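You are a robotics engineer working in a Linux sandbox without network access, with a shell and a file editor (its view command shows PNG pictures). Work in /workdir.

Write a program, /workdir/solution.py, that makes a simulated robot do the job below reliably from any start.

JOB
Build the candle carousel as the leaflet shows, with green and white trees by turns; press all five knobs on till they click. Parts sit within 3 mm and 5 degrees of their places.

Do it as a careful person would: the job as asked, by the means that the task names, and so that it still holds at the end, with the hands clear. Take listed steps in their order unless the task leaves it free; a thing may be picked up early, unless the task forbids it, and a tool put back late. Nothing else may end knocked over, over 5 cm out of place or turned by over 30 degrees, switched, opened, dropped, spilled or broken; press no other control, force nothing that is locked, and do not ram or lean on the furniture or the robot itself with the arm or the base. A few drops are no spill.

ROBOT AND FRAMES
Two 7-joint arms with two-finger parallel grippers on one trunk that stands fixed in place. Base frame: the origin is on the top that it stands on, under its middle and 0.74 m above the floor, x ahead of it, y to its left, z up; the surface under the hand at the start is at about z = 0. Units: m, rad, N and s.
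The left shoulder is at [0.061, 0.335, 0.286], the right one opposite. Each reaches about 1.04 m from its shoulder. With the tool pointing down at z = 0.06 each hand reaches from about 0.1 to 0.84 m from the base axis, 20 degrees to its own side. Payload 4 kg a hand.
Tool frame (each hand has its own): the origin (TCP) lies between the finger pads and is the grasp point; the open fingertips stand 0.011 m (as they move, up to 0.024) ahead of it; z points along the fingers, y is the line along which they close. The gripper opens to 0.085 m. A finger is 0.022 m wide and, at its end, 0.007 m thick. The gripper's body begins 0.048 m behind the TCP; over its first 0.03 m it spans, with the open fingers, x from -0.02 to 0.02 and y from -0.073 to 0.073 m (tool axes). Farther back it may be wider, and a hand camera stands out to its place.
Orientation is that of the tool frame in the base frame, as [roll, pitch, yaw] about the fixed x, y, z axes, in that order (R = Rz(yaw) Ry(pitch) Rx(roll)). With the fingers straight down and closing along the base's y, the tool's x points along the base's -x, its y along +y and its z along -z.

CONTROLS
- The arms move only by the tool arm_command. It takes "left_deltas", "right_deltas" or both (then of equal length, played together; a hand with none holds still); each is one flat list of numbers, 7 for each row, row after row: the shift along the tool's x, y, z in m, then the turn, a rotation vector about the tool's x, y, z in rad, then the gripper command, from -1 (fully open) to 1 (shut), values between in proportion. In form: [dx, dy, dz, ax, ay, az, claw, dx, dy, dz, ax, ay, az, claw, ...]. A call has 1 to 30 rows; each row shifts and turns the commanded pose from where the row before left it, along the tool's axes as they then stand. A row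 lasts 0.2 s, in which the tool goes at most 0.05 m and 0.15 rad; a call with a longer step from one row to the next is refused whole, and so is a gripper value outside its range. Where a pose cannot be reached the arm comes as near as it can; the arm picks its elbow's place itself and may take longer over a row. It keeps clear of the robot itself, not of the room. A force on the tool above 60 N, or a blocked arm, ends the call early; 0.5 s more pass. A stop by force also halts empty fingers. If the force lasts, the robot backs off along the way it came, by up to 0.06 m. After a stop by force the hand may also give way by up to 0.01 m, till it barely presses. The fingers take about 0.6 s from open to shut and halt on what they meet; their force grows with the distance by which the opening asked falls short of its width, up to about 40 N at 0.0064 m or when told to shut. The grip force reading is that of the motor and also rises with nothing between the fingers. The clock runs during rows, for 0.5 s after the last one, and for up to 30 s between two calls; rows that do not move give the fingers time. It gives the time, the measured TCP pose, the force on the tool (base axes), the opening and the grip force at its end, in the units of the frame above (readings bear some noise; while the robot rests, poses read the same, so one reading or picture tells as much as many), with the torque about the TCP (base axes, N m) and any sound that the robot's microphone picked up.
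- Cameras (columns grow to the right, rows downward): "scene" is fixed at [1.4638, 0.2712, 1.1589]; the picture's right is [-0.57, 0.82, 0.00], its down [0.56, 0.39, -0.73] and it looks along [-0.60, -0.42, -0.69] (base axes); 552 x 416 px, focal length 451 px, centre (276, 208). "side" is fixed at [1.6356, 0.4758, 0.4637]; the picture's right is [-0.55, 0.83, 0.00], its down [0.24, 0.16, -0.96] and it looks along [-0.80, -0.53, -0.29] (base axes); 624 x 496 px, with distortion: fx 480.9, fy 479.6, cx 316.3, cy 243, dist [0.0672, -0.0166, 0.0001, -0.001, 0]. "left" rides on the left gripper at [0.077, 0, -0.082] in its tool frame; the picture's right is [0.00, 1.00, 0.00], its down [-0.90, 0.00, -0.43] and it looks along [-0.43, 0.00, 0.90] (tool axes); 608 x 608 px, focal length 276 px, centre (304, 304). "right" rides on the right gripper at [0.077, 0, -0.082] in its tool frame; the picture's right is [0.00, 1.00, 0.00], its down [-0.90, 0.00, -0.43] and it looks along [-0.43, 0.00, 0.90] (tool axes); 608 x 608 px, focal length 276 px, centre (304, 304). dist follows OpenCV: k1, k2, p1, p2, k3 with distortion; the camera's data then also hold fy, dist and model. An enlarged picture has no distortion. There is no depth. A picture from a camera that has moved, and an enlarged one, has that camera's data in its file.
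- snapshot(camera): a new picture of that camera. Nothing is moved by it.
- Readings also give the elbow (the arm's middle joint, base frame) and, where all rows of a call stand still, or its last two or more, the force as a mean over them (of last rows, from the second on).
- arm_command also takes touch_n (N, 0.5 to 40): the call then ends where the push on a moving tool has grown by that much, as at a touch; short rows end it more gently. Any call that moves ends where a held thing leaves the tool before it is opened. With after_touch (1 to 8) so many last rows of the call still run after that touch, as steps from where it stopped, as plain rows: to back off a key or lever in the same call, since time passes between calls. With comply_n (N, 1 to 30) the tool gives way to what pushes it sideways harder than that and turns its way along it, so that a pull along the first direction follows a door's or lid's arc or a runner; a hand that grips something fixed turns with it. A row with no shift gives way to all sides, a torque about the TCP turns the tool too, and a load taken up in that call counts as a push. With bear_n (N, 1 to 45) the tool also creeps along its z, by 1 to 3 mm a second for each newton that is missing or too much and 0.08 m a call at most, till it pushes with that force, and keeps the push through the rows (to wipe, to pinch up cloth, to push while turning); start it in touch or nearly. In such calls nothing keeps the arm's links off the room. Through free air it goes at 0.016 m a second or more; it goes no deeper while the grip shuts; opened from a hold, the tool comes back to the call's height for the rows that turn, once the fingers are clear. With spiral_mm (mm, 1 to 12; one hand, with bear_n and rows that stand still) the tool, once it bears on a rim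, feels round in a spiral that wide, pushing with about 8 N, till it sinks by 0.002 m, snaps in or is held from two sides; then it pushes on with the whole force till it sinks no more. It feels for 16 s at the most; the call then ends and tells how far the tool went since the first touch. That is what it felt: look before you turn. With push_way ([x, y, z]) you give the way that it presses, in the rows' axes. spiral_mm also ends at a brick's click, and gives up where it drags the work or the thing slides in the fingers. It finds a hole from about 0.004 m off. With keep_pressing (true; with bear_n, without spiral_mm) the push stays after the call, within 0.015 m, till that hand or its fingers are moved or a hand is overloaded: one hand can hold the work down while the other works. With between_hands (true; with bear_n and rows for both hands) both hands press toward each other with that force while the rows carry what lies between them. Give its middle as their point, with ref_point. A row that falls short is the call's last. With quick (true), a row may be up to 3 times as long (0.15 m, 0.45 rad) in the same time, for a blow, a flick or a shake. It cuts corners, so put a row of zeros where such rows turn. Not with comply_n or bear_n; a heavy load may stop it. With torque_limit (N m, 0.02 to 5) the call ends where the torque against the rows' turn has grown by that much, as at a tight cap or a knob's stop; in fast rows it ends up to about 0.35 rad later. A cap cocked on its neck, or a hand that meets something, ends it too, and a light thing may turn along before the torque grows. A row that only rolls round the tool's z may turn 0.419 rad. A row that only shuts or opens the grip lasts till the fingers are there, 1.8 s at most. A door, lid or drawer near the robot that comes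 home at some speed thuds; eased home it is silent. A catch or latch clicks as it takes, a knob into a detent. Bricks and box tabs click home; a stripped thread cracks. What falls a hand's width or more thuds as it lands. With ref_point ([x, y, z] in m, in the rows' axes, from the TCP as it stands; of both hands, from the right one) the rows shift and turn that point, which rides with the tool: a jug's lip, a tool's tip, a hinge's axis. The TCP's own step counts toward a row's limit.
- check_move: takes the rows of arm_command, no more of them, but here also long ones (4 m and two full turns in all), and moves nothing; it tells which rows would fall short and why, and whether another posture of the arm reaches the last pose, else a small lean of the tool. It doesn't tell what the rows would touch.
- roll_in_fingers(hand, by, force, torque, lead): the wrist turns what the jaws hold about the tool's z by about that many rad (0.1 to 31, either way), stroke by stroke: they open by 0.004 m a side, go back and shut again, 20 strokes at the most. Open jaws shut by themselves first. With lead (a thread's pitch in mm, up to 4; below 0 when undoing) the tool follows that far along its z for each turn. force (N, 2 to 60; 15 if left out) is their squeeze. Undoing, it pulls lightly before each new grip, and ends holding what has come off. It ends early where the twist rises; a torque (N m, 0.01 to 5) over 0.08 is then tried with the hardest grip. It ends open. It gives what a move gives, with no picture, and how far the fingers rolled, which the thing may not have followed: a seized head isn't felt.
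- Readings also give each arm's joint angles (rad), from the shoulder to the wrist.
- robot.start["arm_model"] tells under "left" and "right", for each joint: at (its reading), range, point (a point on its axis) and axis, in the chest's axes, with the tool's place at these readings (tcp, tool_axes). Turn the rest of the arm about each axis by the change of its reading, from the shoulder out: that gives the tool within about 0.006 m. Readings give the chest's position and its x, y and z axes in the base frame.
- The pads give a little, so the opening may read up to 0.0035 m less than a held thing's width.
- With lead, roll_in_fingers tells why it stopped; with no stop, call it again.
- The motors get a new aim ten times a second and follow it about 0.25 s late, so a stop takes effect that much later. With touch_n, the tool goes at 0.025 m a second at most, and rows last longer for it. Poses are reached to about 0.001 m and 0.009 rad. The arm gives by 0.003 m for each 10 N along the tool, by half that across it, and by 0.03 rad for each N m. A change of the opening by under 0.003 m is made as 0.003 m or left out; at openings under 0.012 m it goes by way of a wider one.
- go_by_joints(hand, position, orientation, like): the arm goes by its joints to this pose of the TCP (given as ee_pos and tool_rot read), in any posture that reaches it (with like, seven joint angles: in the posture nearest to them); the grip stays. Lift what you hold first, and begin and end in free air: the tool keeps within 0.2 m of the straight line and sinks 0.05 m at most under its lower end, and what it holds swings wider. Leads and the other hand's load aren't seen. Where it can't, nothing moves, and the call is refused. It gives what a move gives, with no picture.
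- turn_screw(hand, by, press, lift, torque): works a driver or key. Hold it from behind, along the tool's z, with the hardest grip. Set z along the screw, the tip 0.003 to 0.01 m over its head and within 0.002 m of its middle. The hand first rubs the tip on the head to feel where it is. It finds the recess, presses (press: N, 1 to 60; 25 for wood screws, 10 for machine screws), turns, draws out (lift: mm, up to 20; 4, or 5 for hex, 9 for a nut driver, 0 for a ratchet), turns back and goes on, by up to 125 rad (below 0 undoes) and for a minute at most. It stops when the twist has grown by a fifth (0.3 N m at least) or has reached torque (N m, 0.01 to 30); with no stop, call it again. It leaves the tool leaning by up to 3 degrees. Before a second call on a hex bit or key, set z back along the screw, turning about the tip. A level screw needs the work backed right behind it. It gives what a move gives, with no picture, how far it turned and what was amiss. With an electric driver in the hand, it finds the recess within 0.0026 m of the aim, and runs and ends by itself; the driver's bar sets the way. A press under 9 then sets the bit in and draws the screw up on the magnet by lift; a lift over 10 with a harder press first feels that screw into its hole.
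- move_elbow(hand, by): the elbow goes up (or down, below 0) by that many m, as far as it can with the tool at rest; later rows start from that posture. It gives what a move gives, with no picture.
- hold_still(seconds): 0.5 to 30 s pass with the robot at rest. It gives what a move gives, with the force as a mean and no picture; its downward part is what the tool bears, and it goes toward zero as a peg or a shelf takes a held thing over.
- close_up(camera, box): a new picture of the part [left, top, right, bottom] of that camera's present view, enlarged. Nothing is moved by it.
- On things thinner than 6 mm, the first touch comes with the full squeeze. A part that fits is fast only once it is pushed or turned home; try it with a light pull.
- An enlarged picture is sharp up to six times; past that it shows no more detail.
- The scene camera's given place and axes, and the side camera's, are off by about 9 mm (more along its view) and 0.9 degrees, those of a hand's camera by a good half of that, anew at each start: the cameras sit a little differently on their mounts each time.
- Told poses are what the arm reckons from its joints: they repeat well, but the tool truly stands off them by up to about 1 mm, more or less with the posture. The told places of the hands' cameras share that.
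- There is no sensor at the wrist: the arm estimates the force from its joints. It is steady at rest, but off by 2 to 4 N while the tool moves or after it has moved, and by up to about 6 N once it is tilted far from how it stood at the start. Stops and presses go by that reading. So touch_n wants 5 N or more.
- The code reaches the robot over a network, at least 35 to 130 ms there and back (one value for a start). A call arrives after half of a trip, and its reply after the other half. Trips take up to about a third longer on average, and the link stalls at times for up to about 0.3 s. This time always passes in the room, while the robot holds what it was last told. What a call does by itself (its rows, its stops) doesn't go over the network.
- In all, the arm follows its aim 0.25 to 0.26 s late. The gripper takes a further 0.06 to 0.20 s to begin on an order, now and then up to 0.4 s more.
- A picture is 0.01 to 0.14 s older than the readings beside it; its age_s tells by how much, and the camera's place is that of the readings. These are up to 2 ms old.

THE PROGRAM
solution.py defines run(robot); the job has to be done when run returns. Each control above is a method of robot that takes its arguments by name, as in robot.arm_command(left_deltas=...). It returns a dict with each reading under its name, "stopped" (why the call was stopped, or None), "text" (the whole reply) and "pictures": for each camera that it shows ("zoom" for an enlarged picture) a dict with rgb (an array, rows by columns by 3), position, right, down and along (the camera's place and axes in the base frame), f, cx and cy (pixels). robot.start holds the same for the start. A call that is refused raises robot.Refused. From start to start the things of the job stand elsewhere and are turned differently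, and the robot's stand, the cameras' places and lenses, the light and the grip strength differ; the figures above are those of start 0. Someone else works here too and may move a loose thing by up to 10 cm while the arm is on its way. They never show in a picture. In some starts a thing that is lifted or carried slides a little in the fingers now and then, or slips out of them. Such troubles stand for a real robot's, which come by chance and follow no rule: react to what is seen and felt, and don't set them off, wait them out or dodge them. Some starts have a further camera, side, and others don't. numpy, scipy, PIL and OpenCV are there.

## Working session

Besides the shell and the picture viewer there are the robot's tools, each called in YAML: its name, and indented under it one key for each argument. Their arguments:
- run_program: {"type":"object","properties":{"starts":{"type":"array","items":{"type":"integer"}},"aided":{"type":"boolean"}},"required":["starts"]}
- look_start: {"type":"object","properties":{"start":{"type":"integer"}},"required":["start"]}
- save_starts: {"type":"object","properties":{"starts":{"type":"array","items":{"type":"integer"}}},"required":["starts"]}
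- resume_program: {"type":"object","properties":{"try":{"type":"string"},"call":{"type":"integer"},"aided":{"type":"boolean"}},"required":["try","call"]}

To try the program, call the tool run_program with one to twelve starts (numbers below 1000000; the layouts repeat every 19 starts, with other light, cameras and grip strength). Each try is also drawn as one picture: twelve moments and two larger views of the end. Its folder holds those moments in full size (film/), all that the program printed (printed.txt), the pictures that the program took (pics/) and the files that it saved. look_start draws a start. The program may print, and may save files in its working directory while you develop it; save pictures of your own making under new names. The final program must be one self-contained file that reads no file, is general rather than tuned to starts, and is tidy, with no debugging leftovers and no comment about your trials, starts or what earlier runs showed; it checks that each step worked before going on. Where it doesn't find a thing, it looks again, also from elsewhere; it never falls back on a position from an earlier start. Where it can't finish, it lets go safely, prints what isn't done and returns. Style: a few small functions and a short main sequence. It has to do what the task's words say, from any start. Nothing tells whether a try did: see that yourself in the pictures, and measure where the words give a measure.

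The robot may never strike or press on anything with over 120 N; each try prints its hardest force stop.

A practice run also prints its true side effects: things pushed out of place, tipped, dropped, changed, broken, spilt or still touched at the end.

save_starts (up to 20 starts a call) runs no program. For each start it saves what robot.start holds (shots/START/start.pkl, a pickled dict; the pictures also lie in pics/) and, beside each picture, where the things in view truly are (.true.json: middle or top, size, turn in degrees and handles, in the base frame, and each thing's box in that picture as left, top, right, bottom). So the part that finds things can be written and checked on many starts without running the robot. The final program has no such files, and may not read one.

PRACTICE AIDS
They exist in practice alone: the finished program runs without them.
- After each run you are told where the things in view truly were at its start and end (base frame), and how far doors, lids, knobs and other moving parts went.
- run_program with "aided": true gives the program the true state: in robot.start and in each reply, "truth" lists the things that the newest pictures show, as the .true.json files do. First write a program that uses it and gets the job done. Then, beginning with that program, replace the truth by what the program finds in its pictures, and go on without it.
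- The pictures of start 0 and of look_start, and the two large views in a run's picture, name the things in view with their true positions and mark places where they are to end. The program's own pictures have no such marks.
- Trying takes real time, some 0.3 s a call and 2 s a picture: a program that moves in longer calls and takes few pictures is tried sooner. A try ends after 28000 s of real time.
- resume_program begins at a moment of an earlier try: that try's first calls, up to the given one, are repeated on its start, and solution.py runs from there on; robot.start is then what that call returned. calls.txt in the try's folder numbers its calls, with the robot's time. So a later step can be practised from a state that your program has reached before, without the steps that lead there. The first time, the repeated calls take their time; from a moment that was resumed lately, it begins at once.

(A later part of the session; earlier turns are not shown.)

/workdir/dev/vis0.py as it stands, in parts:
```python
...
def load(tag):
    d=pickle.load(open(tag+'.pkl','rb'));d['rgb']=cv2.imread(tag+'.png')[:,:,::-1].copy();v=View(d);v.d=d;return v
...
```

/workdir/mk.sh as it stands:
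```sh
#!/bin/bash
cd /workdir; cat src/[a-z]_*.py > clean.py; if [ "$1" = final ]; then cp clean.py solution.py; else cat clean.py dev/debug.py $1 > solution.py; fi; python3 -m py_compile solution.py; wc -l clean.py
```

resume_program:
  try: "035_start49"
  call: 519
  aided: true

```text
start 49: the program ran to its end; ended at 1846 s after 357 calls; force stops 0; side effects: none; picture: runs/036_start49/film.png
truly, at the start (base frame, m): carousel base middle [0.606, 0.023, 0.017], turned 92.0 degrees; carousel turntable middle [0.545, 0.223, 0.084], turned 0.0 degrees; wooden tree middle [0.607, -0.355, 0.033], turned 0.0 degrees; carousel pillar middle [0.54, -0.355, 0.063], turned 0.0 degrees; carousel candle middle [0.74, -0.355, 0.015], turned 0.0 degrees; wooden tree middle [0.607, -0.222, 0.033], turned 0.0 degrees; carousel pillar middle [0.54, -0.288, 0.063], turned 0.0 degrees; carousel candle middle [0.74, -0.288, 0.015], turned 0.0 degrees; wooden tree middle [0.607, -0.288, 0.033], turned 0.0 degrees; carousel pillar middle [0.54, -0.222, 0.063], turned 0.0 degrees; carousel candle middle [0.74, -0.222, 0.015], turned 0.0 degrees; wooden tree middle [0.622, -0.138, 0.033], turned -131.0 degrees; carousel pillar middle [0.54, -0.155, 0.063], turned 0.0 degrees; carousel candle middle [0.74, -0.155, 0.015], turned 0.0 degrees; carousel roof middle [0.554, 0.377, 0.016], turned 90.0 degrees; carousel fan middle [0.69, 0.26, 0.018], turned 0.0 degrees
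truly, at the end (base frame, m): carousel base middle [0.606, 0.023, 0.017], turned 92.0 degrees; carousel turntable middle [0.607, 0.023, 0.097], turned 3.0 degrees; wooden tree middle [0.574, 0.021, 0.053], turned 117.0 degrees; carousel pillar middle [0.563, -0.023, 0.073], turned 1.0 degrees; carousel candle middle [0.74, -0.355, 0.015], turned 0.0 degrees; wooden tree middle [0.609, -0.01, 0.053], turned -127.0 degrees; carousel pillar middle [0.561, 0.067, 0.073], turned 137.0 degrees; carousel candle middle [0.74, -0.288, 0.015], turned 0.0 degrees; wooden tree middle [0.639, 0.025, 0.053], turned -22.0 degrees; carousel pillar middle [0.65, 0.069, 0.073], turned -44.0 degrees; carousel candle middle [0.74, -0.222, 0.015], turned 0.0 degrees; wooden tree middle [0.605, 0.056, 0.053], turned 52.0 degrees; carousel pillar middle [0.652, -0.02, 0.073], turned -153.0 degrees; carousel candle middle [0.74, -0.155, 0.015], turned 0.0 degrees; carousel roof middle [0.554, 0.377, 0.016], turned 90.0 degrees; carousel fan middle [0.69, 0.26, 0.018], turned 0.0 degrees
the green tree is not where it was put
stopped, as test ends here
not done: 1 x roof
not done: 1 x fan
not done: 1 x top knob
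not done: 4 x candle
not done: 4 x knob
```

```bash
cd /workdir; cp -r src src_bak_036; ./mk.sh final; awk 'length>120' solution.py; diff final_033.py solution.py | grep -c '^[<>]'; grep -n "open(\|pickle\|truth\|note(" solution.py; python3 -m pyflakes solution.py 2>&1 | head -5
```

```text
1486 clean.py
50
python3.13: No module named pyflakes
```

run_program:
  starts: [124,125,126,127,128,129,130,131,132,2001,2002,2003]

```text
start 124: the program ran to its end; ended at 1152 s after 621 calls; force stops 0; side effects: none; picture: runs/037_start124/film.png
truly, at the start (base frame, m): carousel base middle [0.539, 0.0, 0.017], turned 89.0 degrees; carousel turntable middle [0.495, 0.223, 0.084], turned 0.0 degrees; wooden tree middle [0.557, -0.355, 0.033], turned 0.0 degrees; carousel pillar middle [0.49, -0.355, 0.063], turned 0.0 degrees; carousel candle middle [0.69, -0.355, 0.015], turned 0.0 degrees; wooden tree middle [0.58, -0.187, 0.033], turned -179.0 degrees; carousel pillar middle [0.49, -0.288, 0.063], turned 0.0 degrees; carousel candle middle [0.69, -0.288, 0.015], turned 0.0 degrees; wooden tree middle [0.555, -0.251, 0.033], turned -90.0 degrees; carousel pillar middle [0.49, -0.222, 0.063], turned 0.0 degrees; carousel candle middle [0.69, -0.222, 0.015], turned 0.0 degrees; wooden tree middle [0.579, -0.143, 0.033], turned 44.0 degrees; carousel pillar middle [0.49, -0.155, 0.063], turned 0.0 degrees; carousel candle middle [0.69, -0.155, 0.015], turned 0.0 degrees; carousel roof middle [0.504, 0.377, 0.016], turned 90.0 degrees; carousel fan middle [0.64, 0.26, 0.018], turned 0.0 degrees
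truly, at the end (base frame, m): carousel base middle [0.539, 0.0, 0.017], turned 89.0 degrees; carousel turntable middle [0.538, 0.0, 0.097], turned 180.0 degrees; wooden tree middle [0.505, 0.001, 0.053], turned 135.0 degrees; carousel pillar middle [0.583, -0.045, 0.073], turned -1.0 degrees; carousel candle middle [0.537, -0.078, 0.025], turned -89.0 degrees; wooden tree middle [0.538, -0.033, 0.053], turned 90.0 degrees; carousel pillar middle [0.494, -0.044, 0.073], turned -1.0 degrees; carousel candle middle [0.461, 0.001, 0.025], turned 84.0 degrees; wooden tree middle [0.571, 0.0, 0.053], turned -119.0 degrees; carousel pillar middle [0.495, 0.045, 0.073], turned -1.0 degrees; carousel candle middle [0.54, 0.078, 0.025], turned 89.0 degrees; wooden tree middle [0.538, 0.033, 0.053], turned -121.0 degrees; carousel pillar middle [0.584, 0.044, 0.073], turned 103.0 degrees; carousel candle middle [0.617, 0.0, 0.025], turned 6.0 degrees; carousel roof middle [0.538, -0.001, 0.123], turned 89.0 degrees; carousel fan middle [0.538, 0.0, 0.154], turned 0.0 degrees

start 125: the program ran to its end; ended at 1150 s after 611 calls; force stops 0; side effects: none; picture: runs/037_start125/film.png
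truly, at the start (base frame, m): carousel base middle [0.606, 0.023, 0.017], turned 92.0 degrees; carousel turntable middle [0.545, 0.223, 0.084], turned 0.0 degrees; wooden tree middle [0.607, -0.355, 0.033], turned 0.0 degrees; carousel pillar middle [0.54, -0.355, 0.063], turned 0.0 degrees; carousel candle middle [0.74, -0.355, 0.015], turned 0.0 degrees; wooden tree middle [0.607, -0.222, 0.033], turned 0.0 degrees; carousel pillar middle [0.54, -0.288, 0.063], turned 0.0 degrees; carousel candle middle [0.74, -0.288, 0.015], turned 0.0 degrees; wooden tree middle [0.607, -0.288, 0.033], turned 0.0 degrees; carousel pillar middle [0.54, -0.222, 0.063], turned 0.0 degrees; carousel candle middle [0.74, -0.222, 0.015], turned 0.0 degrees; wooden tree middle [0.622, -0.138, 0.033], turned -131.0 degrees; carousel pillar middle [0.54, -0.155, 0.063], turned 0.0 degrees; carousel candle middle [0.74, -0.155, 0.015], turned 0.0 degrees; carousel roof middle [0.554, 0.377, 0.016], turned 90.0 degrees; carousel fan middle [0.69, 0.26, 0.018], turned 0.0 degrees
truly, at the end (base frame, m): carousel base middle [0.606, 0.023, 0.017], turned 92.0 degrees; carousel turntable middle [0.607, 0.023, 0.097], turned 92.0 degrees; wooden tree middle [0.574, 0.022, 0.053], turned 137.0 degrees; carousel pillar middle [0.652, -0.02, 0.073], turned -44.0 degrees; carousel candle middle [0.608, -0.055, 0.025], turned 158.0 degrees; wooden tree middle [0.608, -0.009, 0.053], turned -133.0 degrees; carousel pillar middle [0.563, -0.022, 0.073], turned 2.0 degrees; carousel candle middle [0.528, 0.021, 0.025], turned 55.0 degrees; wooden tree middle [0.639, 0.024, 0.053], turned -14.0 degrees; carousel pillar middle [0.56, 0.067, 0.073], turned 137.0 degrees; carousel candle middle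 [0.604, 0.101, 0.025], turned 70.0 degrees; wooden tree middle [0.605, 0.055, 0.053], turned 51.0 degrees; carousel pillar middle [0.65, 0.069, 0.073], turned -46.0 degrees; carousel candle middle [0.685, 0.025, 0.025], turned -13.0 degrees; carousel roof middle [0.606, 0.023, 0.123], turned 92.0 degrees; carousel fan middle [0.607, 0.023, 0.154], turned 2.0 degrees

start 126: the program ran to its end; ended at 1168 s after 614 calls; force stops 0; side effects: none; picture: runs/037_start126/film.png
truly, at the start (base frame, m): carousel base middle [0.523, 0.025, 0.017], turned 93.0 degrees; carousel turntable middle [0.445, 0.223, 0.084], turned 0.0 degrees; wooden tree middle [0.505, -0.354, 0.033], turned 5.0 degrees; carousel pillar middle [0.438, -0.36, 0.063], turned 5.0 degrees; carousel candle middle [0.637, -0.342, 0.015], turned 5.0 degrees; wooden tree middle [0.493, -0.221, 0.033], turned 5.0 degrees; carousel pillar middle [0.432, -0.293, 0.063], turned 5.0 degrees; carousel candle middle [0.631, -0.275, 0.015], turned 5.0 degrees; wooden tree middle [0.499, -0.287, 0.033], turned 5.0 degrees; carousel pillar middle [0.426, -0.227, 0.063], turned 5.0 degrees; carousel candle middle [0.625, -0.209, 0.015], turned 5.0 degrees; wooden tree middle [0.511, -0.177, 0.033], turned 42.0 degrees; carousel pillar middle [0.42, -0.161, 0.063], turned 5.0 degrees; carousel candle middle [0.619, -0.143, 0.015], turned 5.0 degrees; carousel roof middle [0.454, 0.377, 0.016], turned 90.0 degrees; carousel fan middle [0.59, 0.26, 0.018], turned 0.0 degrees
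truly, at the end (base frame, m): carousel base middle [0.523, 0.025, 0.017], turned 93.0 degrees; carousel turntable middle [0.523, 0.025, 0.097], turned -177.0 degrees; wooden tree middle [0.489, 0.023, 0.053], turned 144.0 degrees; carousel pillar middle [0.57, -0.017, 0.073], turned 9.0 degrees; carousel candle middle [0.527, -0.053, 0.025], turned -85.0 degrees; wooden tree middle [0.524, -0.008, 0.053], turned -82.0 degrees; carousel pillar middle [0.481, -0.022, 0.073], turned 9.0 degrees; carousel candle middle [0.445, 0.021, 0.025], turned 155.0 degrees; wooden tree middle [0.555, 0.026, 0.053], turned -6.0 degrees; carousel pillar middle [0.477, 0.067, 0.073], turned 24.0 degrees; carousel candle middle [0.519, 0.103, 0.025], turned 94.0 degrees; wooden tree middle [0.52, 0.058, 0.053], turned 134.0 degrees; carousel pillar middle [0.566, 0.072, 0.073], turned 39.0 degrees; carousel candle middle [0.602, 0.028, 0.025], turned 8.0 degrees; carousel roof middle [0.523, 0.024, 0.123], turned 3.0 degrees; carousel fan middle [0.523, 0.025, 0.154], turned 3.0 degrees

start 127: the program ran to its end; ended at 1119 s after 581 calls; force stops 0; side effects: none; picture: runs/037_start127/film.png
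truly, at the start (base frame, m): carousel base middle [0.601, -0.025, 0.017], turned 91.0 degrees; carousel turntable middle [0.545, 0.173, 0.084], turned 0.0 degrees; wooden tree middle [0.591, -0.405, 0.033], turned 0.0 degrees; carousel pillar middle [0.524, -0.404, 0.063], turned 0.0 degrees; carousel candle middle [0.724, -0.406, 0.015], turned 0.0 degrees; wooden tree middle [0.593, -0.293, 0.033], turned -53.0 degrees; carousel pillar middle [0.525, -0.338, 0.063], turned 0.0 degrees; carousel candle middle [0.725, -0.339, 0.015], turned 0.0 degrees; wooden tree middle [0.591, -0.338, 0.033], turned 0.0 degrees; carousel pillar middle [0.525, -0.271, 0.063], turned 0.0 degrees; carousel candle middle [0.725, -0.272, 0.015], turned 0.0 degrees; wooden tree middle [0.612, -0.187, 0.033], turned -168.0 degrees; carousel pillar middle [0.526, -0.204, 0.063], turned 0.0 degrees; carousel candle middle [0.726, -0.206, 0.015], turned 0.0 degrees; carousel roof middle [0.554, 0.327, 0.016], turned 90.0 degrees; carousel fan middle [0.69, 0.21, 0.018], turned 0.0 degrees
truly, at the end (base frame, m): carousel base middle [0.601, -0.025, 0.017], turned 91.0 degrees; carousel turntable middle [0.601, -0.025, 0.097], turned 177.0 degrees; wooden tree middle [0.599, -0.058, 0.053], turned -122.0 degrees; carousel pillar middle [0.647, -0.069, 0.073], turned -75.0 degrees; carousel candle middle [0.603, -0.104, 0.025], turned 8.0 degrees; wooden tree middle [0.568, -0.023, 0.053], turned 110.0 degrees; carousel pillar middle [0.557, -0.07, 0.073], turned 1.0 degrees; carousel candle middle [0.523, -0.027, 0.025], turned 68.0 degrees; wooden tree middle [0.602, 0.007, 0.053], turned 162.0 degrees; carousel pillar middle [0.556, 0.019, 0.073], turned 0.0 degrees; carousel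 candle middle [0.6, 0.053, 0.025], turned -10.0 degrees; wooden tree middle [0.633, -0.027, 0.053], turned -93.0 degrees; carousel pillar middle [0.645, 0.02, 0.073], turned -28.0 degrees; carousel candle middle [0.679, -0.023, 0.025], turned -1.0 degrees; carousel roof middle [0.601, -0.026, 0.123], turned 1.0 degrees; carousel fan middle [0.601, -0.025, 0.154], turned -140.0 degrees

start 128: the program ran to its end; ended at 1189 s after 622 calls; force stops 0; side effects: none; picture: runs/037_start128/film.png
truly, at the start (base frame, m): carousel base middle [0.549, 0.06, 0.017], turned 89.0 degrees; carousel turntable middle [0.495, 0.273, 0.084], turned 0.0 degrees; wooden tree middle [0.557, -0.305, 0.033], turned 0.0 degrees; carousel pillar middle [0.49, -0.305, 0.063], turned 0.0 degrees; carousel candle middle [0.69, -0.305, 0.015], turned 0.0 degrees; wooden tree middle [0.557, -0.172, 0.033], turned 0.0 degrees; carousel pillar middle [0.49, -0.238, 0.063], turned 0.0 degrees; carousel candle middle [0.69, -0.238, 0.015], turned 0.0 degrees; wooden tree middle [0.532, -0.214, 0.033], turned -45.0 degrees; carousel pillar middle [0.49, -0.172, 0.063], turned 0.0 degrees; carousel candle middle [0.69, -0.172, 0.015], turned 0.0 degrees; wooden tree middle [0.582, -0.116, 0.033], turned -6.0 degrees; carousel pillar middle [0.49, -0.105, 0.063], turned 0.0 degrees; carousel candle middle [0.69, -0.105, 0.015], turned 0.0 degrees; carousel roof middle [0.504, 0.427, 0.016], turned 90.0 degrees; carousel fan middle [0.64, 0.31, 0.018], turned 0.0 degrees
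truly, at the end (base frame, m): carousel base middle [0.549, 0.06, 0.017], turned 89.0 degrees; carousel turntable middle [0.549, 0.06, 0.097], turned 87.0 degrees; wooden tree middle [0.547, 0.027, 0.053], turned -123.0 degrees; carousel pillar middle [0.595, 0.104, 0.073], turned -76.0 degrees; carousel candle middle [0.628, 0.059, 0.025], turned -1.0 degrees; wooden tree middle [0.515, 0.062, 0.053], turned 177.0 degrees; carousel pillar middle [0.593, 0.015, 0.073], turned 89.0 degrees; carousel candle middle [0.548, -0.018, 0.025], turned -136.0 degrees; wooden tree middle [0.55, 0.093, 0.053], turned 13.0 degrees; carousel pillar middle [0.504, 0.016, 0.073], turned 89.0 degrees; carousel candle middle [0.471, 0.061, 0.025], turned 94.0 degrees; wooden tree middle [0.581, 0.058, 0.053], turned -90.0 degrees; carousel pillar middle [0.506, 0.105, 0.073], turned 89.0 degrees; carousel candle middle [0.55, 0.138, 0.025], turned -36.0 degrees; carousel roof middle [0.549, 0.059, 0.123], turned 89.0 degrees; carousel fan middle [0.549, 0.06, 0.154], turned -91.0 degrees

start 129: the program ran to its end; ended at 1185 s after 631 calls; force stops 0; side effects: none; picture: runs/037_start129/film.png
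truly, at the start (base frame, m): carousel base middle [0.61, -0.024, 0.017], turned 87.0 degrees; carousel turntable middle [0.545, 0.173, 0.084], turned 0.0 degrees; wooden tree middle [0.598, -0.416, 0.033], turned 0.0 degrees; carousel pillar middle [0.531, -0.416, 0.063], turned 0.0 degrees; carousel candle middle [0.732, -0.416, 0.015], turned 0.0 degrees; wooden tree middle [0.583, -0.264, 0.033], turned 36.0 degrees; carousel pillar middle [0.532, -0.349, 0.063], turned 0.0 degrees; carousel candle middle [0.732, -0.349, 0.015], turned 0.0 degrees; wooden tree middle [0.606, -0.336, 0.033], turned -27.0 degrees; carousel pillar middle [0.532, -0.282, 0.063], turned 0.0 degrees; carousel candle middle [0.732, -0.282, 0.015], turned 0.0 degrees; wooden tree middle [0.618, -0.204, 0.033], turned 55.0 degrees; carousel pillar middle [0.532, -0.215, 0.063], turned 0.0 degrees; carousel candle middle [0.732, -0.216, 0.015], turned 0.0 degrees; carousel roof middle [0.554, 0.327, 0.016], turned 90.0 degrees; carousel fan middle [0.69, 0.21, 0.018], turned 0.0 degrees
truly, at the end (base frame, m): carousel base middle [0.61, -0.024, 0.017], turned 87.0 degrees; carousel turntable middle [0.61, -0.024, 0.097], turned 86.0 degrees; wooden tree middle [0.608, -0.056, 0.053], turned -122.0 degrees; carousel pillar middle [0.658, 0.018, 0.073], turned -48.0 degrees; carousel candle middle [0.689, -0.029, 0.025], turned -4.0 degrees; wooden tree middle [0.577, -0.021, 0.053], turned -162.0 degrees; carousel pillar middle [0.652, -0.071, 0.073], turned 12.0 degrees; carousel candle middle [0.606, -0.102, 0.025], turned 168.0 degrees; wooden tree middle [0.612, 0.009, 0.053], turned 60.0 degrees; carousel pillar middle [0.563, -0.065, 0.073], turned 86.0 degrees; carousel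 candle middle [0.532, -0.019, 0.025], turned -85.0 degrees; wooden tree middle [0.642, -0.025, 0.053], turned 111.0 degrees; carousel pillar middle [0.569, 0.023, 0.073], turned 86.0 degrees; carousel candle middle [0.615, 0.054, 0.025], turned -167.0 degrees; carousel roof middle [0.61, -0.024, 0.123], turned 176.0 degrees; carousel fan middle [0.61, -0.024, 0.154], turned -49.0 degrees

start 130: the program ran to its end; ended at 1447 s after 716 calls; force stops 0; side effects: none; picture: runs/037_start130/film.png
truly, at the start (base frame, m): carousel base middle [0.566, 0.134, 0.017], turned 86.0 degrees; carousel turntable middle [0.495, 0.323, 0.084], turned 0.0 degrees; wooden tree middle [0.557, -0.255, 0.033], turned 0.0 degrees; carousel pillar middle [0.49, -0.255, 0.063], turned 0.0 degrees; carousel candle middle [0.69, -0.255, 0.015], turned 0.0 degrees; wooden tree middle [0.581, -0.107, 0.033], turned -110.0 degrees; carousel pillar middle [0.49, -0.188, 0.063], turned 0.0 degrees; carousel candle middle [0.69, -0.188, 0.015], turned 0.0 degrees; wooden tree middle [0.631, -0.214, 0.033], turned -43.0 degrees; carousel pillar middle [0.49, -0.122, 0.063], turned 0.0 degrees; carousel candle middle [0.69, -0.122, 0.015], turned 0.0 degrees; wooden tree middle [0.557, -0.055, 0.033], turned 0.0 degrees; carousel pillar middle [0.49, -0.055, 0.063], turned 0.0 degrees; carousel candle middle [0.69, -0.055, 0.015], turned 0.0 degrees; carousel roof middle [0.504, 0.477, 0.016], turned 90.0 degrees; carousel fan middle [0.64, 0.36, 0.018], turned 0.0 degrees
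truly, at the end (base frame, m): carousel base middle [0.566, 0.134, 0.017], turned 86.0 degrees; carousel turntable middle [0.566, 0.135, 0.097], turned 84.0 degrees; wooden tree middle [0.563, 0.102, 0.053], turned -126.0 degrees; carousel pillar middle [0.614, 0.176, 0.073], turned -34.0 degrees; carousel candle middle [0.643, 0.129, 0.025], turned 66.0 degrees; wooden tree middle [0.533, 0.138, 0.053], turned -41.0 degrees; carousel pillar middle [0.608, 0.087, 0.073], turned 131.0 degrees; carousel candle middle [0.56, 0.057, 0.025], turned -163.0 degrees; wooden tree middle [0.569, 0.167, 0.053], turned -19.0 degrees; carousel pillar middle [0.519, 0.093, 0.073], turned 86.0 degrees; carousel candle middle [0.489, 0.14, 0.025], turned 50.0 degrees; wooden tree middle [0.598, 0.131, 0.053], turned -94.0 degrees; carousel pillar middle [0.525, 0.182, 0.073], turned -79.0 degrees; carousel candle middle [0.571, 0.213, 0.025], turned -102.0 degrees; carousel roof middle [0.566, 0.134, 0.123], turned -4.0 degrees; carousel fan middle [0.566, 0.135, 0.154], turned -94.0 degrees
the knob is not where it was

start 131: the program ran to its end; ended at 1406 s after 715 calls; force stops 0; side effects: none; picture: runs/037_start131/film.png
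truly, at the start (base frame, m): carousel base middle [0.565, 0.062, 0.017], turned 96.0 degrees; carousel turntable middle [0.495, 0.273, 0.084], turned 0.0 degrees; wooden tree middle [0.557, -0.305, 0.033], turned 0.0 degrees; carousel pillar middle [0.49, -0.305, 0.063], turned 0.0 degrees; carousel candle middle [0.69, -0.305, 0.015], turned 0.0 degrees; wooden tree middle [0.557, -0.172, 0.033], turned 0.0 degrees; carousel pillar middle [0.49, -0.238, 0.063], turned 0.0 degrees; carousel candle middle [0.69, -0.238, 0.015], turned 0.0 degrees; wooden tree middle [0.567, -0.214, 0.033], turned 74.0 degrees; carousel pillar middle [0.49, -0.172, 0.063], turned 0.0 degrees; carousel candle middle [0.69, -0.172, 0.015], turned 0.0 degrees; wooden tree middle [0.526, -0.121, 0.033], turned -166.0 degrees; carousel pillar middle [0.49, -0.105, 0.063], turned 0.0 degrees; carousel candle middle [0.69, -0.105, 0.015], turned 0.0 degrees; carousel roof middle [0.504, 0.427, 0.016], turned 90.0 degrees; carousel fan middle [0.64, 0.31, 0.018], turned 0.0 degrees
truly, at the end (base frame, m): carousel base middle [0.565, 0.062, 0.017], turned 96.0 degrees; carousel turntable middle [0.564, 0.062, 0.097], turned 96.0 degrees; wooden tree middle [0.531, 0.059, 0.053], turned 141.0 degrees; carousel pillar middle [0.614, 0.023, 0.073], turned 21.0 degrees; carousel candle middle [0.574, -0.016, 0.025], turned -76.0 degrees; wooden tree middle [0.568, 0.029, 0.053], turned -84.0 degrees; carousel pillar middle [0.526, 0.013, 0.073], turned 6.0 degrees; carousel candle middle [0.487, 0.054, 0.025], turned 88.0 degrees; wooden tree middle [0.597, 0.065, 0.053], turned 126.0 degrees; carousel pillar middle [0.516, 0.102, 0.073], turned 7.0 degrees; carousel candle middle [0.556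, 0.14, 0.025], turned 99.0 degrees; wooden tree middle [0.561, 0.095, 0.053], turned -55.0 degrees; carousel pillar middle [0.605, 0.111, 0.073], turned -54.0 degrees; carousel candle middle [0.643, 0.071, 0.025], turned 2.0 degrees; carousel roof middle [0.565, 0.061, 0.123], turned 6.0 degrees; carousel fan middle [0.564, 0.062, 0.154], turned -31.0 degrees
the turntable slid down in the fingers
the knob is not where it was

start 132: the program ran to its end; ended at 1136 s after 594 calls; force stops 0; side effects: none; picture: runs/037_start132/film.png
truly, at the start (base frame, m): carousel base middle [0.562, 0.014, 0.017], turned 96.0 degrees; carousel turntable middle [0.495, 0.223, 0.084], turned 0.0 degrees; wooden tree middle [0.562, -0.371, 0.033], turned 3.0 degrees; carousel pillar middle [0.495, -0.375, 0.063], turned 3.0 degrees; carousel candle middle [0.695, -0.365, 0.015], turned 3.0 degrees; wooden tree middle [0.529, -0.227, 0.033], turned -69.0 degrees; carousel pillar middle [0.492, -0.308, 0.063], turned 3.0 degrees; carousel candle middle [0.691, -0.298, 0.015], turned 3.0 degrees; wooden tree middle [0.558, -0.305, 0.033], turned 3.0 degrees; carousel pillar middle [0.488, -0.242, 0.063], turned 3.0 degrees; carousel candle middle [0.688, -0.231, 0.015], turned 3.0 degrees; wooden tree middle [0.531, -0.163, 0.033], turned -177.0 degrees; carousel pillar middle [0.485, -0.175, 0.063], turned 3.0 degrees; carousel candle middle [0.685, -0.165, 0.015], turned 3.0 degrees; carousel roof middle [0.504, 0.377, 0.016], turned 90.0 degrees; carousel fan middle [0.64, 0.26, 0.018], turned 0.0 degrees
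truly, at the end (base frame, m): carousel base middle [0.562, 0.014, 0.017], turned 96.0 degrees; carousel turntable middle [0.562, 0.014, 0.097], turned -175.0 degrees; wooden tree middle [0.529, 0.011, 0.053], turned 141.0 degrees; carousel pillar middle [0.612, -0.025, 0.073], turned 20.0 degrees; carousel candle middle [0.571, -0.064, 0.025], turned -76.0 degrees; wooden tree middle [0.565, -0.018, 0.053], turned -154.0 degrees; carousel pillar middle [0.523, -0.035, 0.073], turned 9.0 degrees; carousel candle middle [0.485, 0.006, 0.025], turned 110.0 degrees; wooden tree middle [0.595, 0.017, 0.053], turned -22.0 degrees; carousel pillar middle [0.514, 0.053, 0.073], turned 11.0 degrees; carousel candle middle [0.554, 0.092, 0.025], turned 107.0 degrees; wooden tree middle [0.559, 0.047, 0.053], turned -144.0 degrees; carousel pillar middle [0.602, 0.064, 0.073], turned -65.0 degrees; carousel candle middle [0.64, 0.022, 0.025], turned -4.0 degrees; carousel roof middle [0.563, 0.014, 0.123], turned 96.0 degrees; carousel fan middle [0.562, 0.014, 0.154], turned 5.0 degrees

start 2001: the program ran to its end; ended at 1327 s after 671 calls; force stops 0; side effects: none; picture: runs/037_start2001/film.png
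truly, at the start (base frame, m): carousel base middle [0.623, 0.026, 0.017], turned 90.0 degrees; carousel turntable middle [0.545, 0.224, 0.084], turned -2.0 degrees; wooden tree middle [0.602, -0.356, 0.033], turned -1.0 degrees; carousel pillar middle [0.535, -0.355, 0.063], turned -1.0 degrees; carousel candle middle [0.735, -0.357, 0.015], turned -1.0 degrees; wooden tree middle [0.603, -0.222, 0.033], turned -1.0 degrees; carousel pillar middle [0.536, -0.288, 0.063], turned -1.0 degrees; carousel candle middle [0.736, -0.29, 0.015], turned -1.0 degrees; wooden tree middle [0.591, -0.304, 0.033], turned 131.0 degrees; carousel pillar middle [0.537, -0.221, 0.063], turned -1.0 degrees; carousel candle middle [0.737, -0.224, 0.015], turned -1.0 degrees; wooden tree middle [0.579, -0.173, 0.033], turned -116.0 degrees; carousel pillar middle [0.537, -0.155, 0.063], turned -1.0 degrees; carousel candle middle [0.738, -0.157, 0.015], turned -1.0 degrees; carousel roof middle [0.56, 0.378, 0.016], turned 88.0 degrees; carousel fan middle [0.692, 0.256, 0.018], turned -2.0 degrees
truly, at the end (base frame, m): carousel base middle [0.623, 0.026, 0.017], turned 90.0 degrees; carousel turntable middle [0.623, 0.026, 0.097], turned -89.0 degrees; wooden tree middle [0.589, 0.026, 0.053], turned 135.0 degrees; carousel pillar middle [0.668, -0.018, 0.073], turned -77.0 degrees; carousel candle middle [0.623, -0.052, 0.025], turned 156.0 degrees; wooden tree middle [0.624, -0.007, 0.053], turned -16.0 degrees; carousel pillar middle [0.579, -0.019, 0.073], turned -1.0 degrees; carousel candle middle [0.546, 0.025, 0.025], turned 49.0 degrees; wooden tree middle [0.656, 0.026, 0.053], turned 71.0 degrees; carousel pillar middle [0.578, 0.071, 0.073], turned 134.0 degrees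; carousel candle middle [0.623, 0.104, 0.025], turned 71.0 degrees; wooden tree middle [0.623, 0.06, 0.053], turned 3.0 degrees; carousel pillar middle [0.668, 0.071, 0.073], turned -60.0 degrees; carousel candle middle [0.702, 0.026, 0.025], turned 62.0 degrees; carousel roof middle [0.623, 0.025, 0.123], turned 0.0 degrees; carousel fan middle [0.623, 0.026, 0.154], turned 1.0 degrees
the candle is not where it was

start 2002: the program ran to its end; ended at 1194 s after 627 calls; force stops 0; side effects: none; picture: runs/037_start2002/film.png
truly, at the start (base frame, m): carousel base middle [0.539, 0.067, 0.017], turned 81.0 degrees; carousel turntable middle [0.495, 0.273, 0.084], turned 0.0 degrees; wooden tree middle [0.557, -0.305, 0.033], turned 0.0 degrees; carousel pillar middle [0.49, -0.305, 0.063], turned 0.0 degrees; carousel candle middle [0.69, -0.305, 0.015], turned 0.0 degrees; wooden tree middle [0.53, -0.214, 0.033], turned 98.0 degrees; carousel pillar middle [0.49, -0.238, 0.063], turned 0.0 degrees; carousel candle middle [0.69, -0.238, 0.015], turned 0.0 degrees; wooden tree middle [0.559, -0.258, 0.033], turned -8.0 degrees; carousel pillar middle [0.49, -0.172, 0.063], turned 0.0 degrees; carousel candle middle [0.69, -0.172, 0.015], turned 0.0 degrees; wooden tree middle [0.551, -0.095, 0.033], turned -80.0 degrees; carousel pillar middle [0.49, -0.105, 0.063], turned 0.0 degrees; carousel candle middle [0.69, -0.105, 0.015], turned 0.0 degrees; carousel roof middle [0.504, 0.427, 0.016], turned 90.0 degrees; carousel fan middle [0.64, 0.31, 0.018], turned 0.0 degrees
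truly, at the end (base frame, m): carousel base middle [0.539, 0.067, 0.017], turned 81.0 degrees; carousel turntable middle [0.539, 0.067, 0.097], turned 81.0 degrees; wooden tree middle [0.534, 0.034, 0.053], turned -99.0 degrees; carousel pillar middle [0.59, 0.105, 0.073], turned -54.0 degrees; carousel candle middle [0.616, 0.055, 0.025], turned -3.0 degrees; wooden tree middle [0.572, 0.062, 0.053], turned 76.0 degrees; carousel pillar middle [0.576, 0.017, 0.073], turned 81.0 degrees; carousel candle middle [0.527, -0.009, 0.025], turned -145.0 degrees; wooden tree middle [0.544, 0.099, 0.053], turned 117.0 degrees; carousel pillar middle [0.489, 0.03, 0.073], turned 81.0 degrees; carousel candle middle [0.461, 0.079, 0.025], turned 86.0 degrees; wooden tree middle [0.506, 0.072, 0.053], turned 32.0 degrees; carousel pillar middle [0.502, 0.118, 0.073], turned 82.0 degrees; carousel candle middle [0.551, 0.144, 0.025], turned -33.0 degrees; carousel roof middle [0.539, 0.067, 0.123], turned -8.0 degrees; carousel fan middle [0.539, 0.067, 0.154], turned -135.0 degrees

start 2003: the program ran to its end; ended at 1251 s after 653 calls; force stops 0; side effects: none; picture: runs/037_start2003/film.png
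truly, at the start (base frame, m): carousel base middle [0.593, 0.007, 0.017], turned 87.0 degrees; carousel turntable middle [0.545, 0.223, 0.084], turned 0.0 degrees; wooden tree middle [0.607, -0.355, 0.033], turned 0.0 degrees; carousel pillar middle [0.54, -0.355, 0.063], turned 0.0 degrees; carousel candle middle [0.74, -0.355, 0.015], turned 0.0 degrees; wooden tree middle [0.581, -0.192, 0.033], turned 139.0 degrees; carousel pillar middle [0.54, -0.288, 0.063], turned 0.0 degrees; carousel candle middle [0.74, -0.288, 0.015], turned 0.0 degrees; wooden tree middle [0.582, -0.254, 0.033], turned -50.0 degrees; carousel pillar middle [0.54, -0.222, 0.063], turned 0.0 degrees; carousel candle middle [0.74, -0.222, 0.015], turned 0.0 degrees; wooden tree middle [0.628, -0.153, 0.033], turned 100.0 degrees; carousel pillar middle [0.54, -0.155, 0.063], turned 0.0 degrees; carousel candle middle [0.74, -0.155, 0.015], turned 0.0 degrees; carousel roof middle [0.554, 0.377, 0.016], turned 90.0 degrees; carousel fan middle [0.69, 0.26, 0.018], turned 0.0 degrees
truly, at the end (base frame, m): carousel base middle [0.593, 0.007, 0.017], turned 87.0 degrees; carousel turntable middle [0.593, 0.007, 0.097], turned 87.0 degrees; wooden tree middle [0.56, 0.009, 0.053], turned 131.0 degrees; carousel pillar middle [0.636, -0.04, 0.073], turned 13.0 degrees; carousel candle middle [0.589, -0.071, 0.025], turned 167.0 degrees; wooden tree middle [0.591, -0.026, 0.053], turned 49.0 degrees; carousel pillar middle [0.547, -0.036, 0.073], turned -15.0 degrees; carousel candle middle [0.515, 0.01, 0.025], turned -97.0 degrees; wooden tree middle [0.626, 0.005, 0.053], turned -67.0 degrees; carousel pillar middle [0.551, 0.053, 0.073], turned -3.0 degrees; carousel candle middle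 [0.597, 0.085, 0.025], turned 67.0 degrees; wooden tree middle [0.594, 0.04, 0.053], turned -68.0 degrees; carousel pillar middle [0.64, 0.05, 0.073], turned -63.0 degrees; carousel candle middle [0.67, 0.003, 0.025], turned -12.0 degrees; carousel roof middle [0.593, 0.007, 0.123], turned -3.0 degrees; carousel fan middle [0.593, 0.007, 0.154], turned -40.0 degrees
the roof is not where it was
```

```bash
cd /workdir; cmp solution.py clean.py && cmp solution.py runs/037_start2003/solution.py && echo final-is-tested; grep -l "not done\|stopped" runs/037_*/printed.txt; python3 - <<'E'
import glob, cv2, json, numpy as np
B={124:(539,0),125:(606,23),126:(523,25),127:(601,-25),128:(549,60),129:(610,-24),130:(566,134),131:(565,62),132:(562,14),2001:(623,26),2002:(539,67),2003:(593,7)}
K=[];Tr=[];E=[]
for s,b in B.items():
    f=sorted(glob.glob(f'runs/037_start{s}/pics/*.png'))
    J=[json.load(open(p[:-4]+'.json')) for p in f]
    pos=np.array([j['position'] for j in J])*1e3
    d=np.linalg.norm(pos-np.r_[b,158],axis=1); h=pos[:,2]-158
    k=[i for i in range(len(f)-22,len(f)-6) if 'zoom' in f[i] and 215<d[i]<290 and 185<h[i]<285][-1]
    def tile(i):
        im=cv2.resize(cv2.imread(f[i]),(220,220),interpolation=cv2.INTER_AREA); cv2.putText(im,f'{s} {f[i].split("/")[-1][:3]}',(5,18),0,0.55,(0,255,255),2); return im
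    K.append(tile(k));E.append(tile(-1))
    best=None
    for i in range(20,len(f)-25):
        if np.linalg.norm(pos[i,:2]-b)<160 and 'zoom' in f[i]:
            im=cv2.resize(cv2.imread(f[i]),(150,150)).astype(float)+3
            g=((np.log(im[...,1]/im[...,2])>0.3)&(im[...,1]>im[...,0])).astype(np.uint8)
            n,l,st,c=cv2.connectedComponentsWithStats(g); a=sorted(st[1:,4])[::-1]+[0,0]
            if best is None or a[1]>best[0]: best=a[1],i
    Tr.append(tile(best[1]))
T=Tr+K+E
cv2.imwrite('pics/chk037.png',np.vstack([np.hstack(T[k:k+6]) for k in range(0,36,6)]))
E
```

```text
final-is-tested
```

View /workdir/pics/chk037.png

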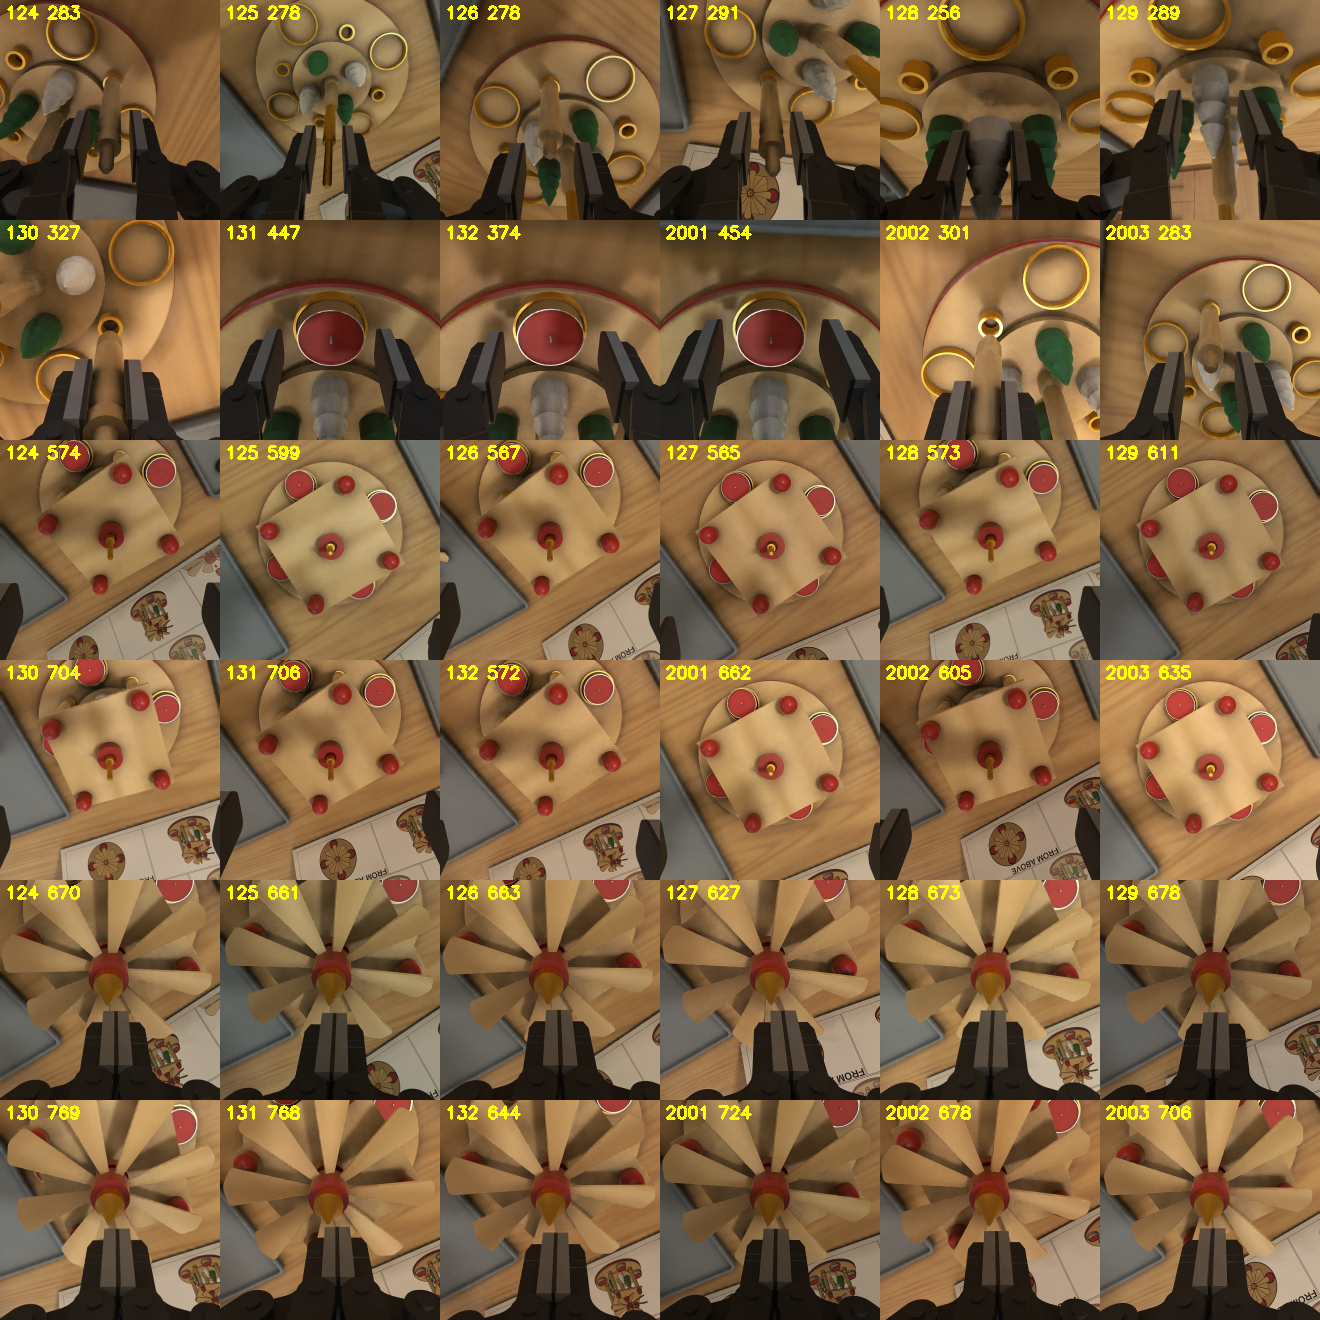

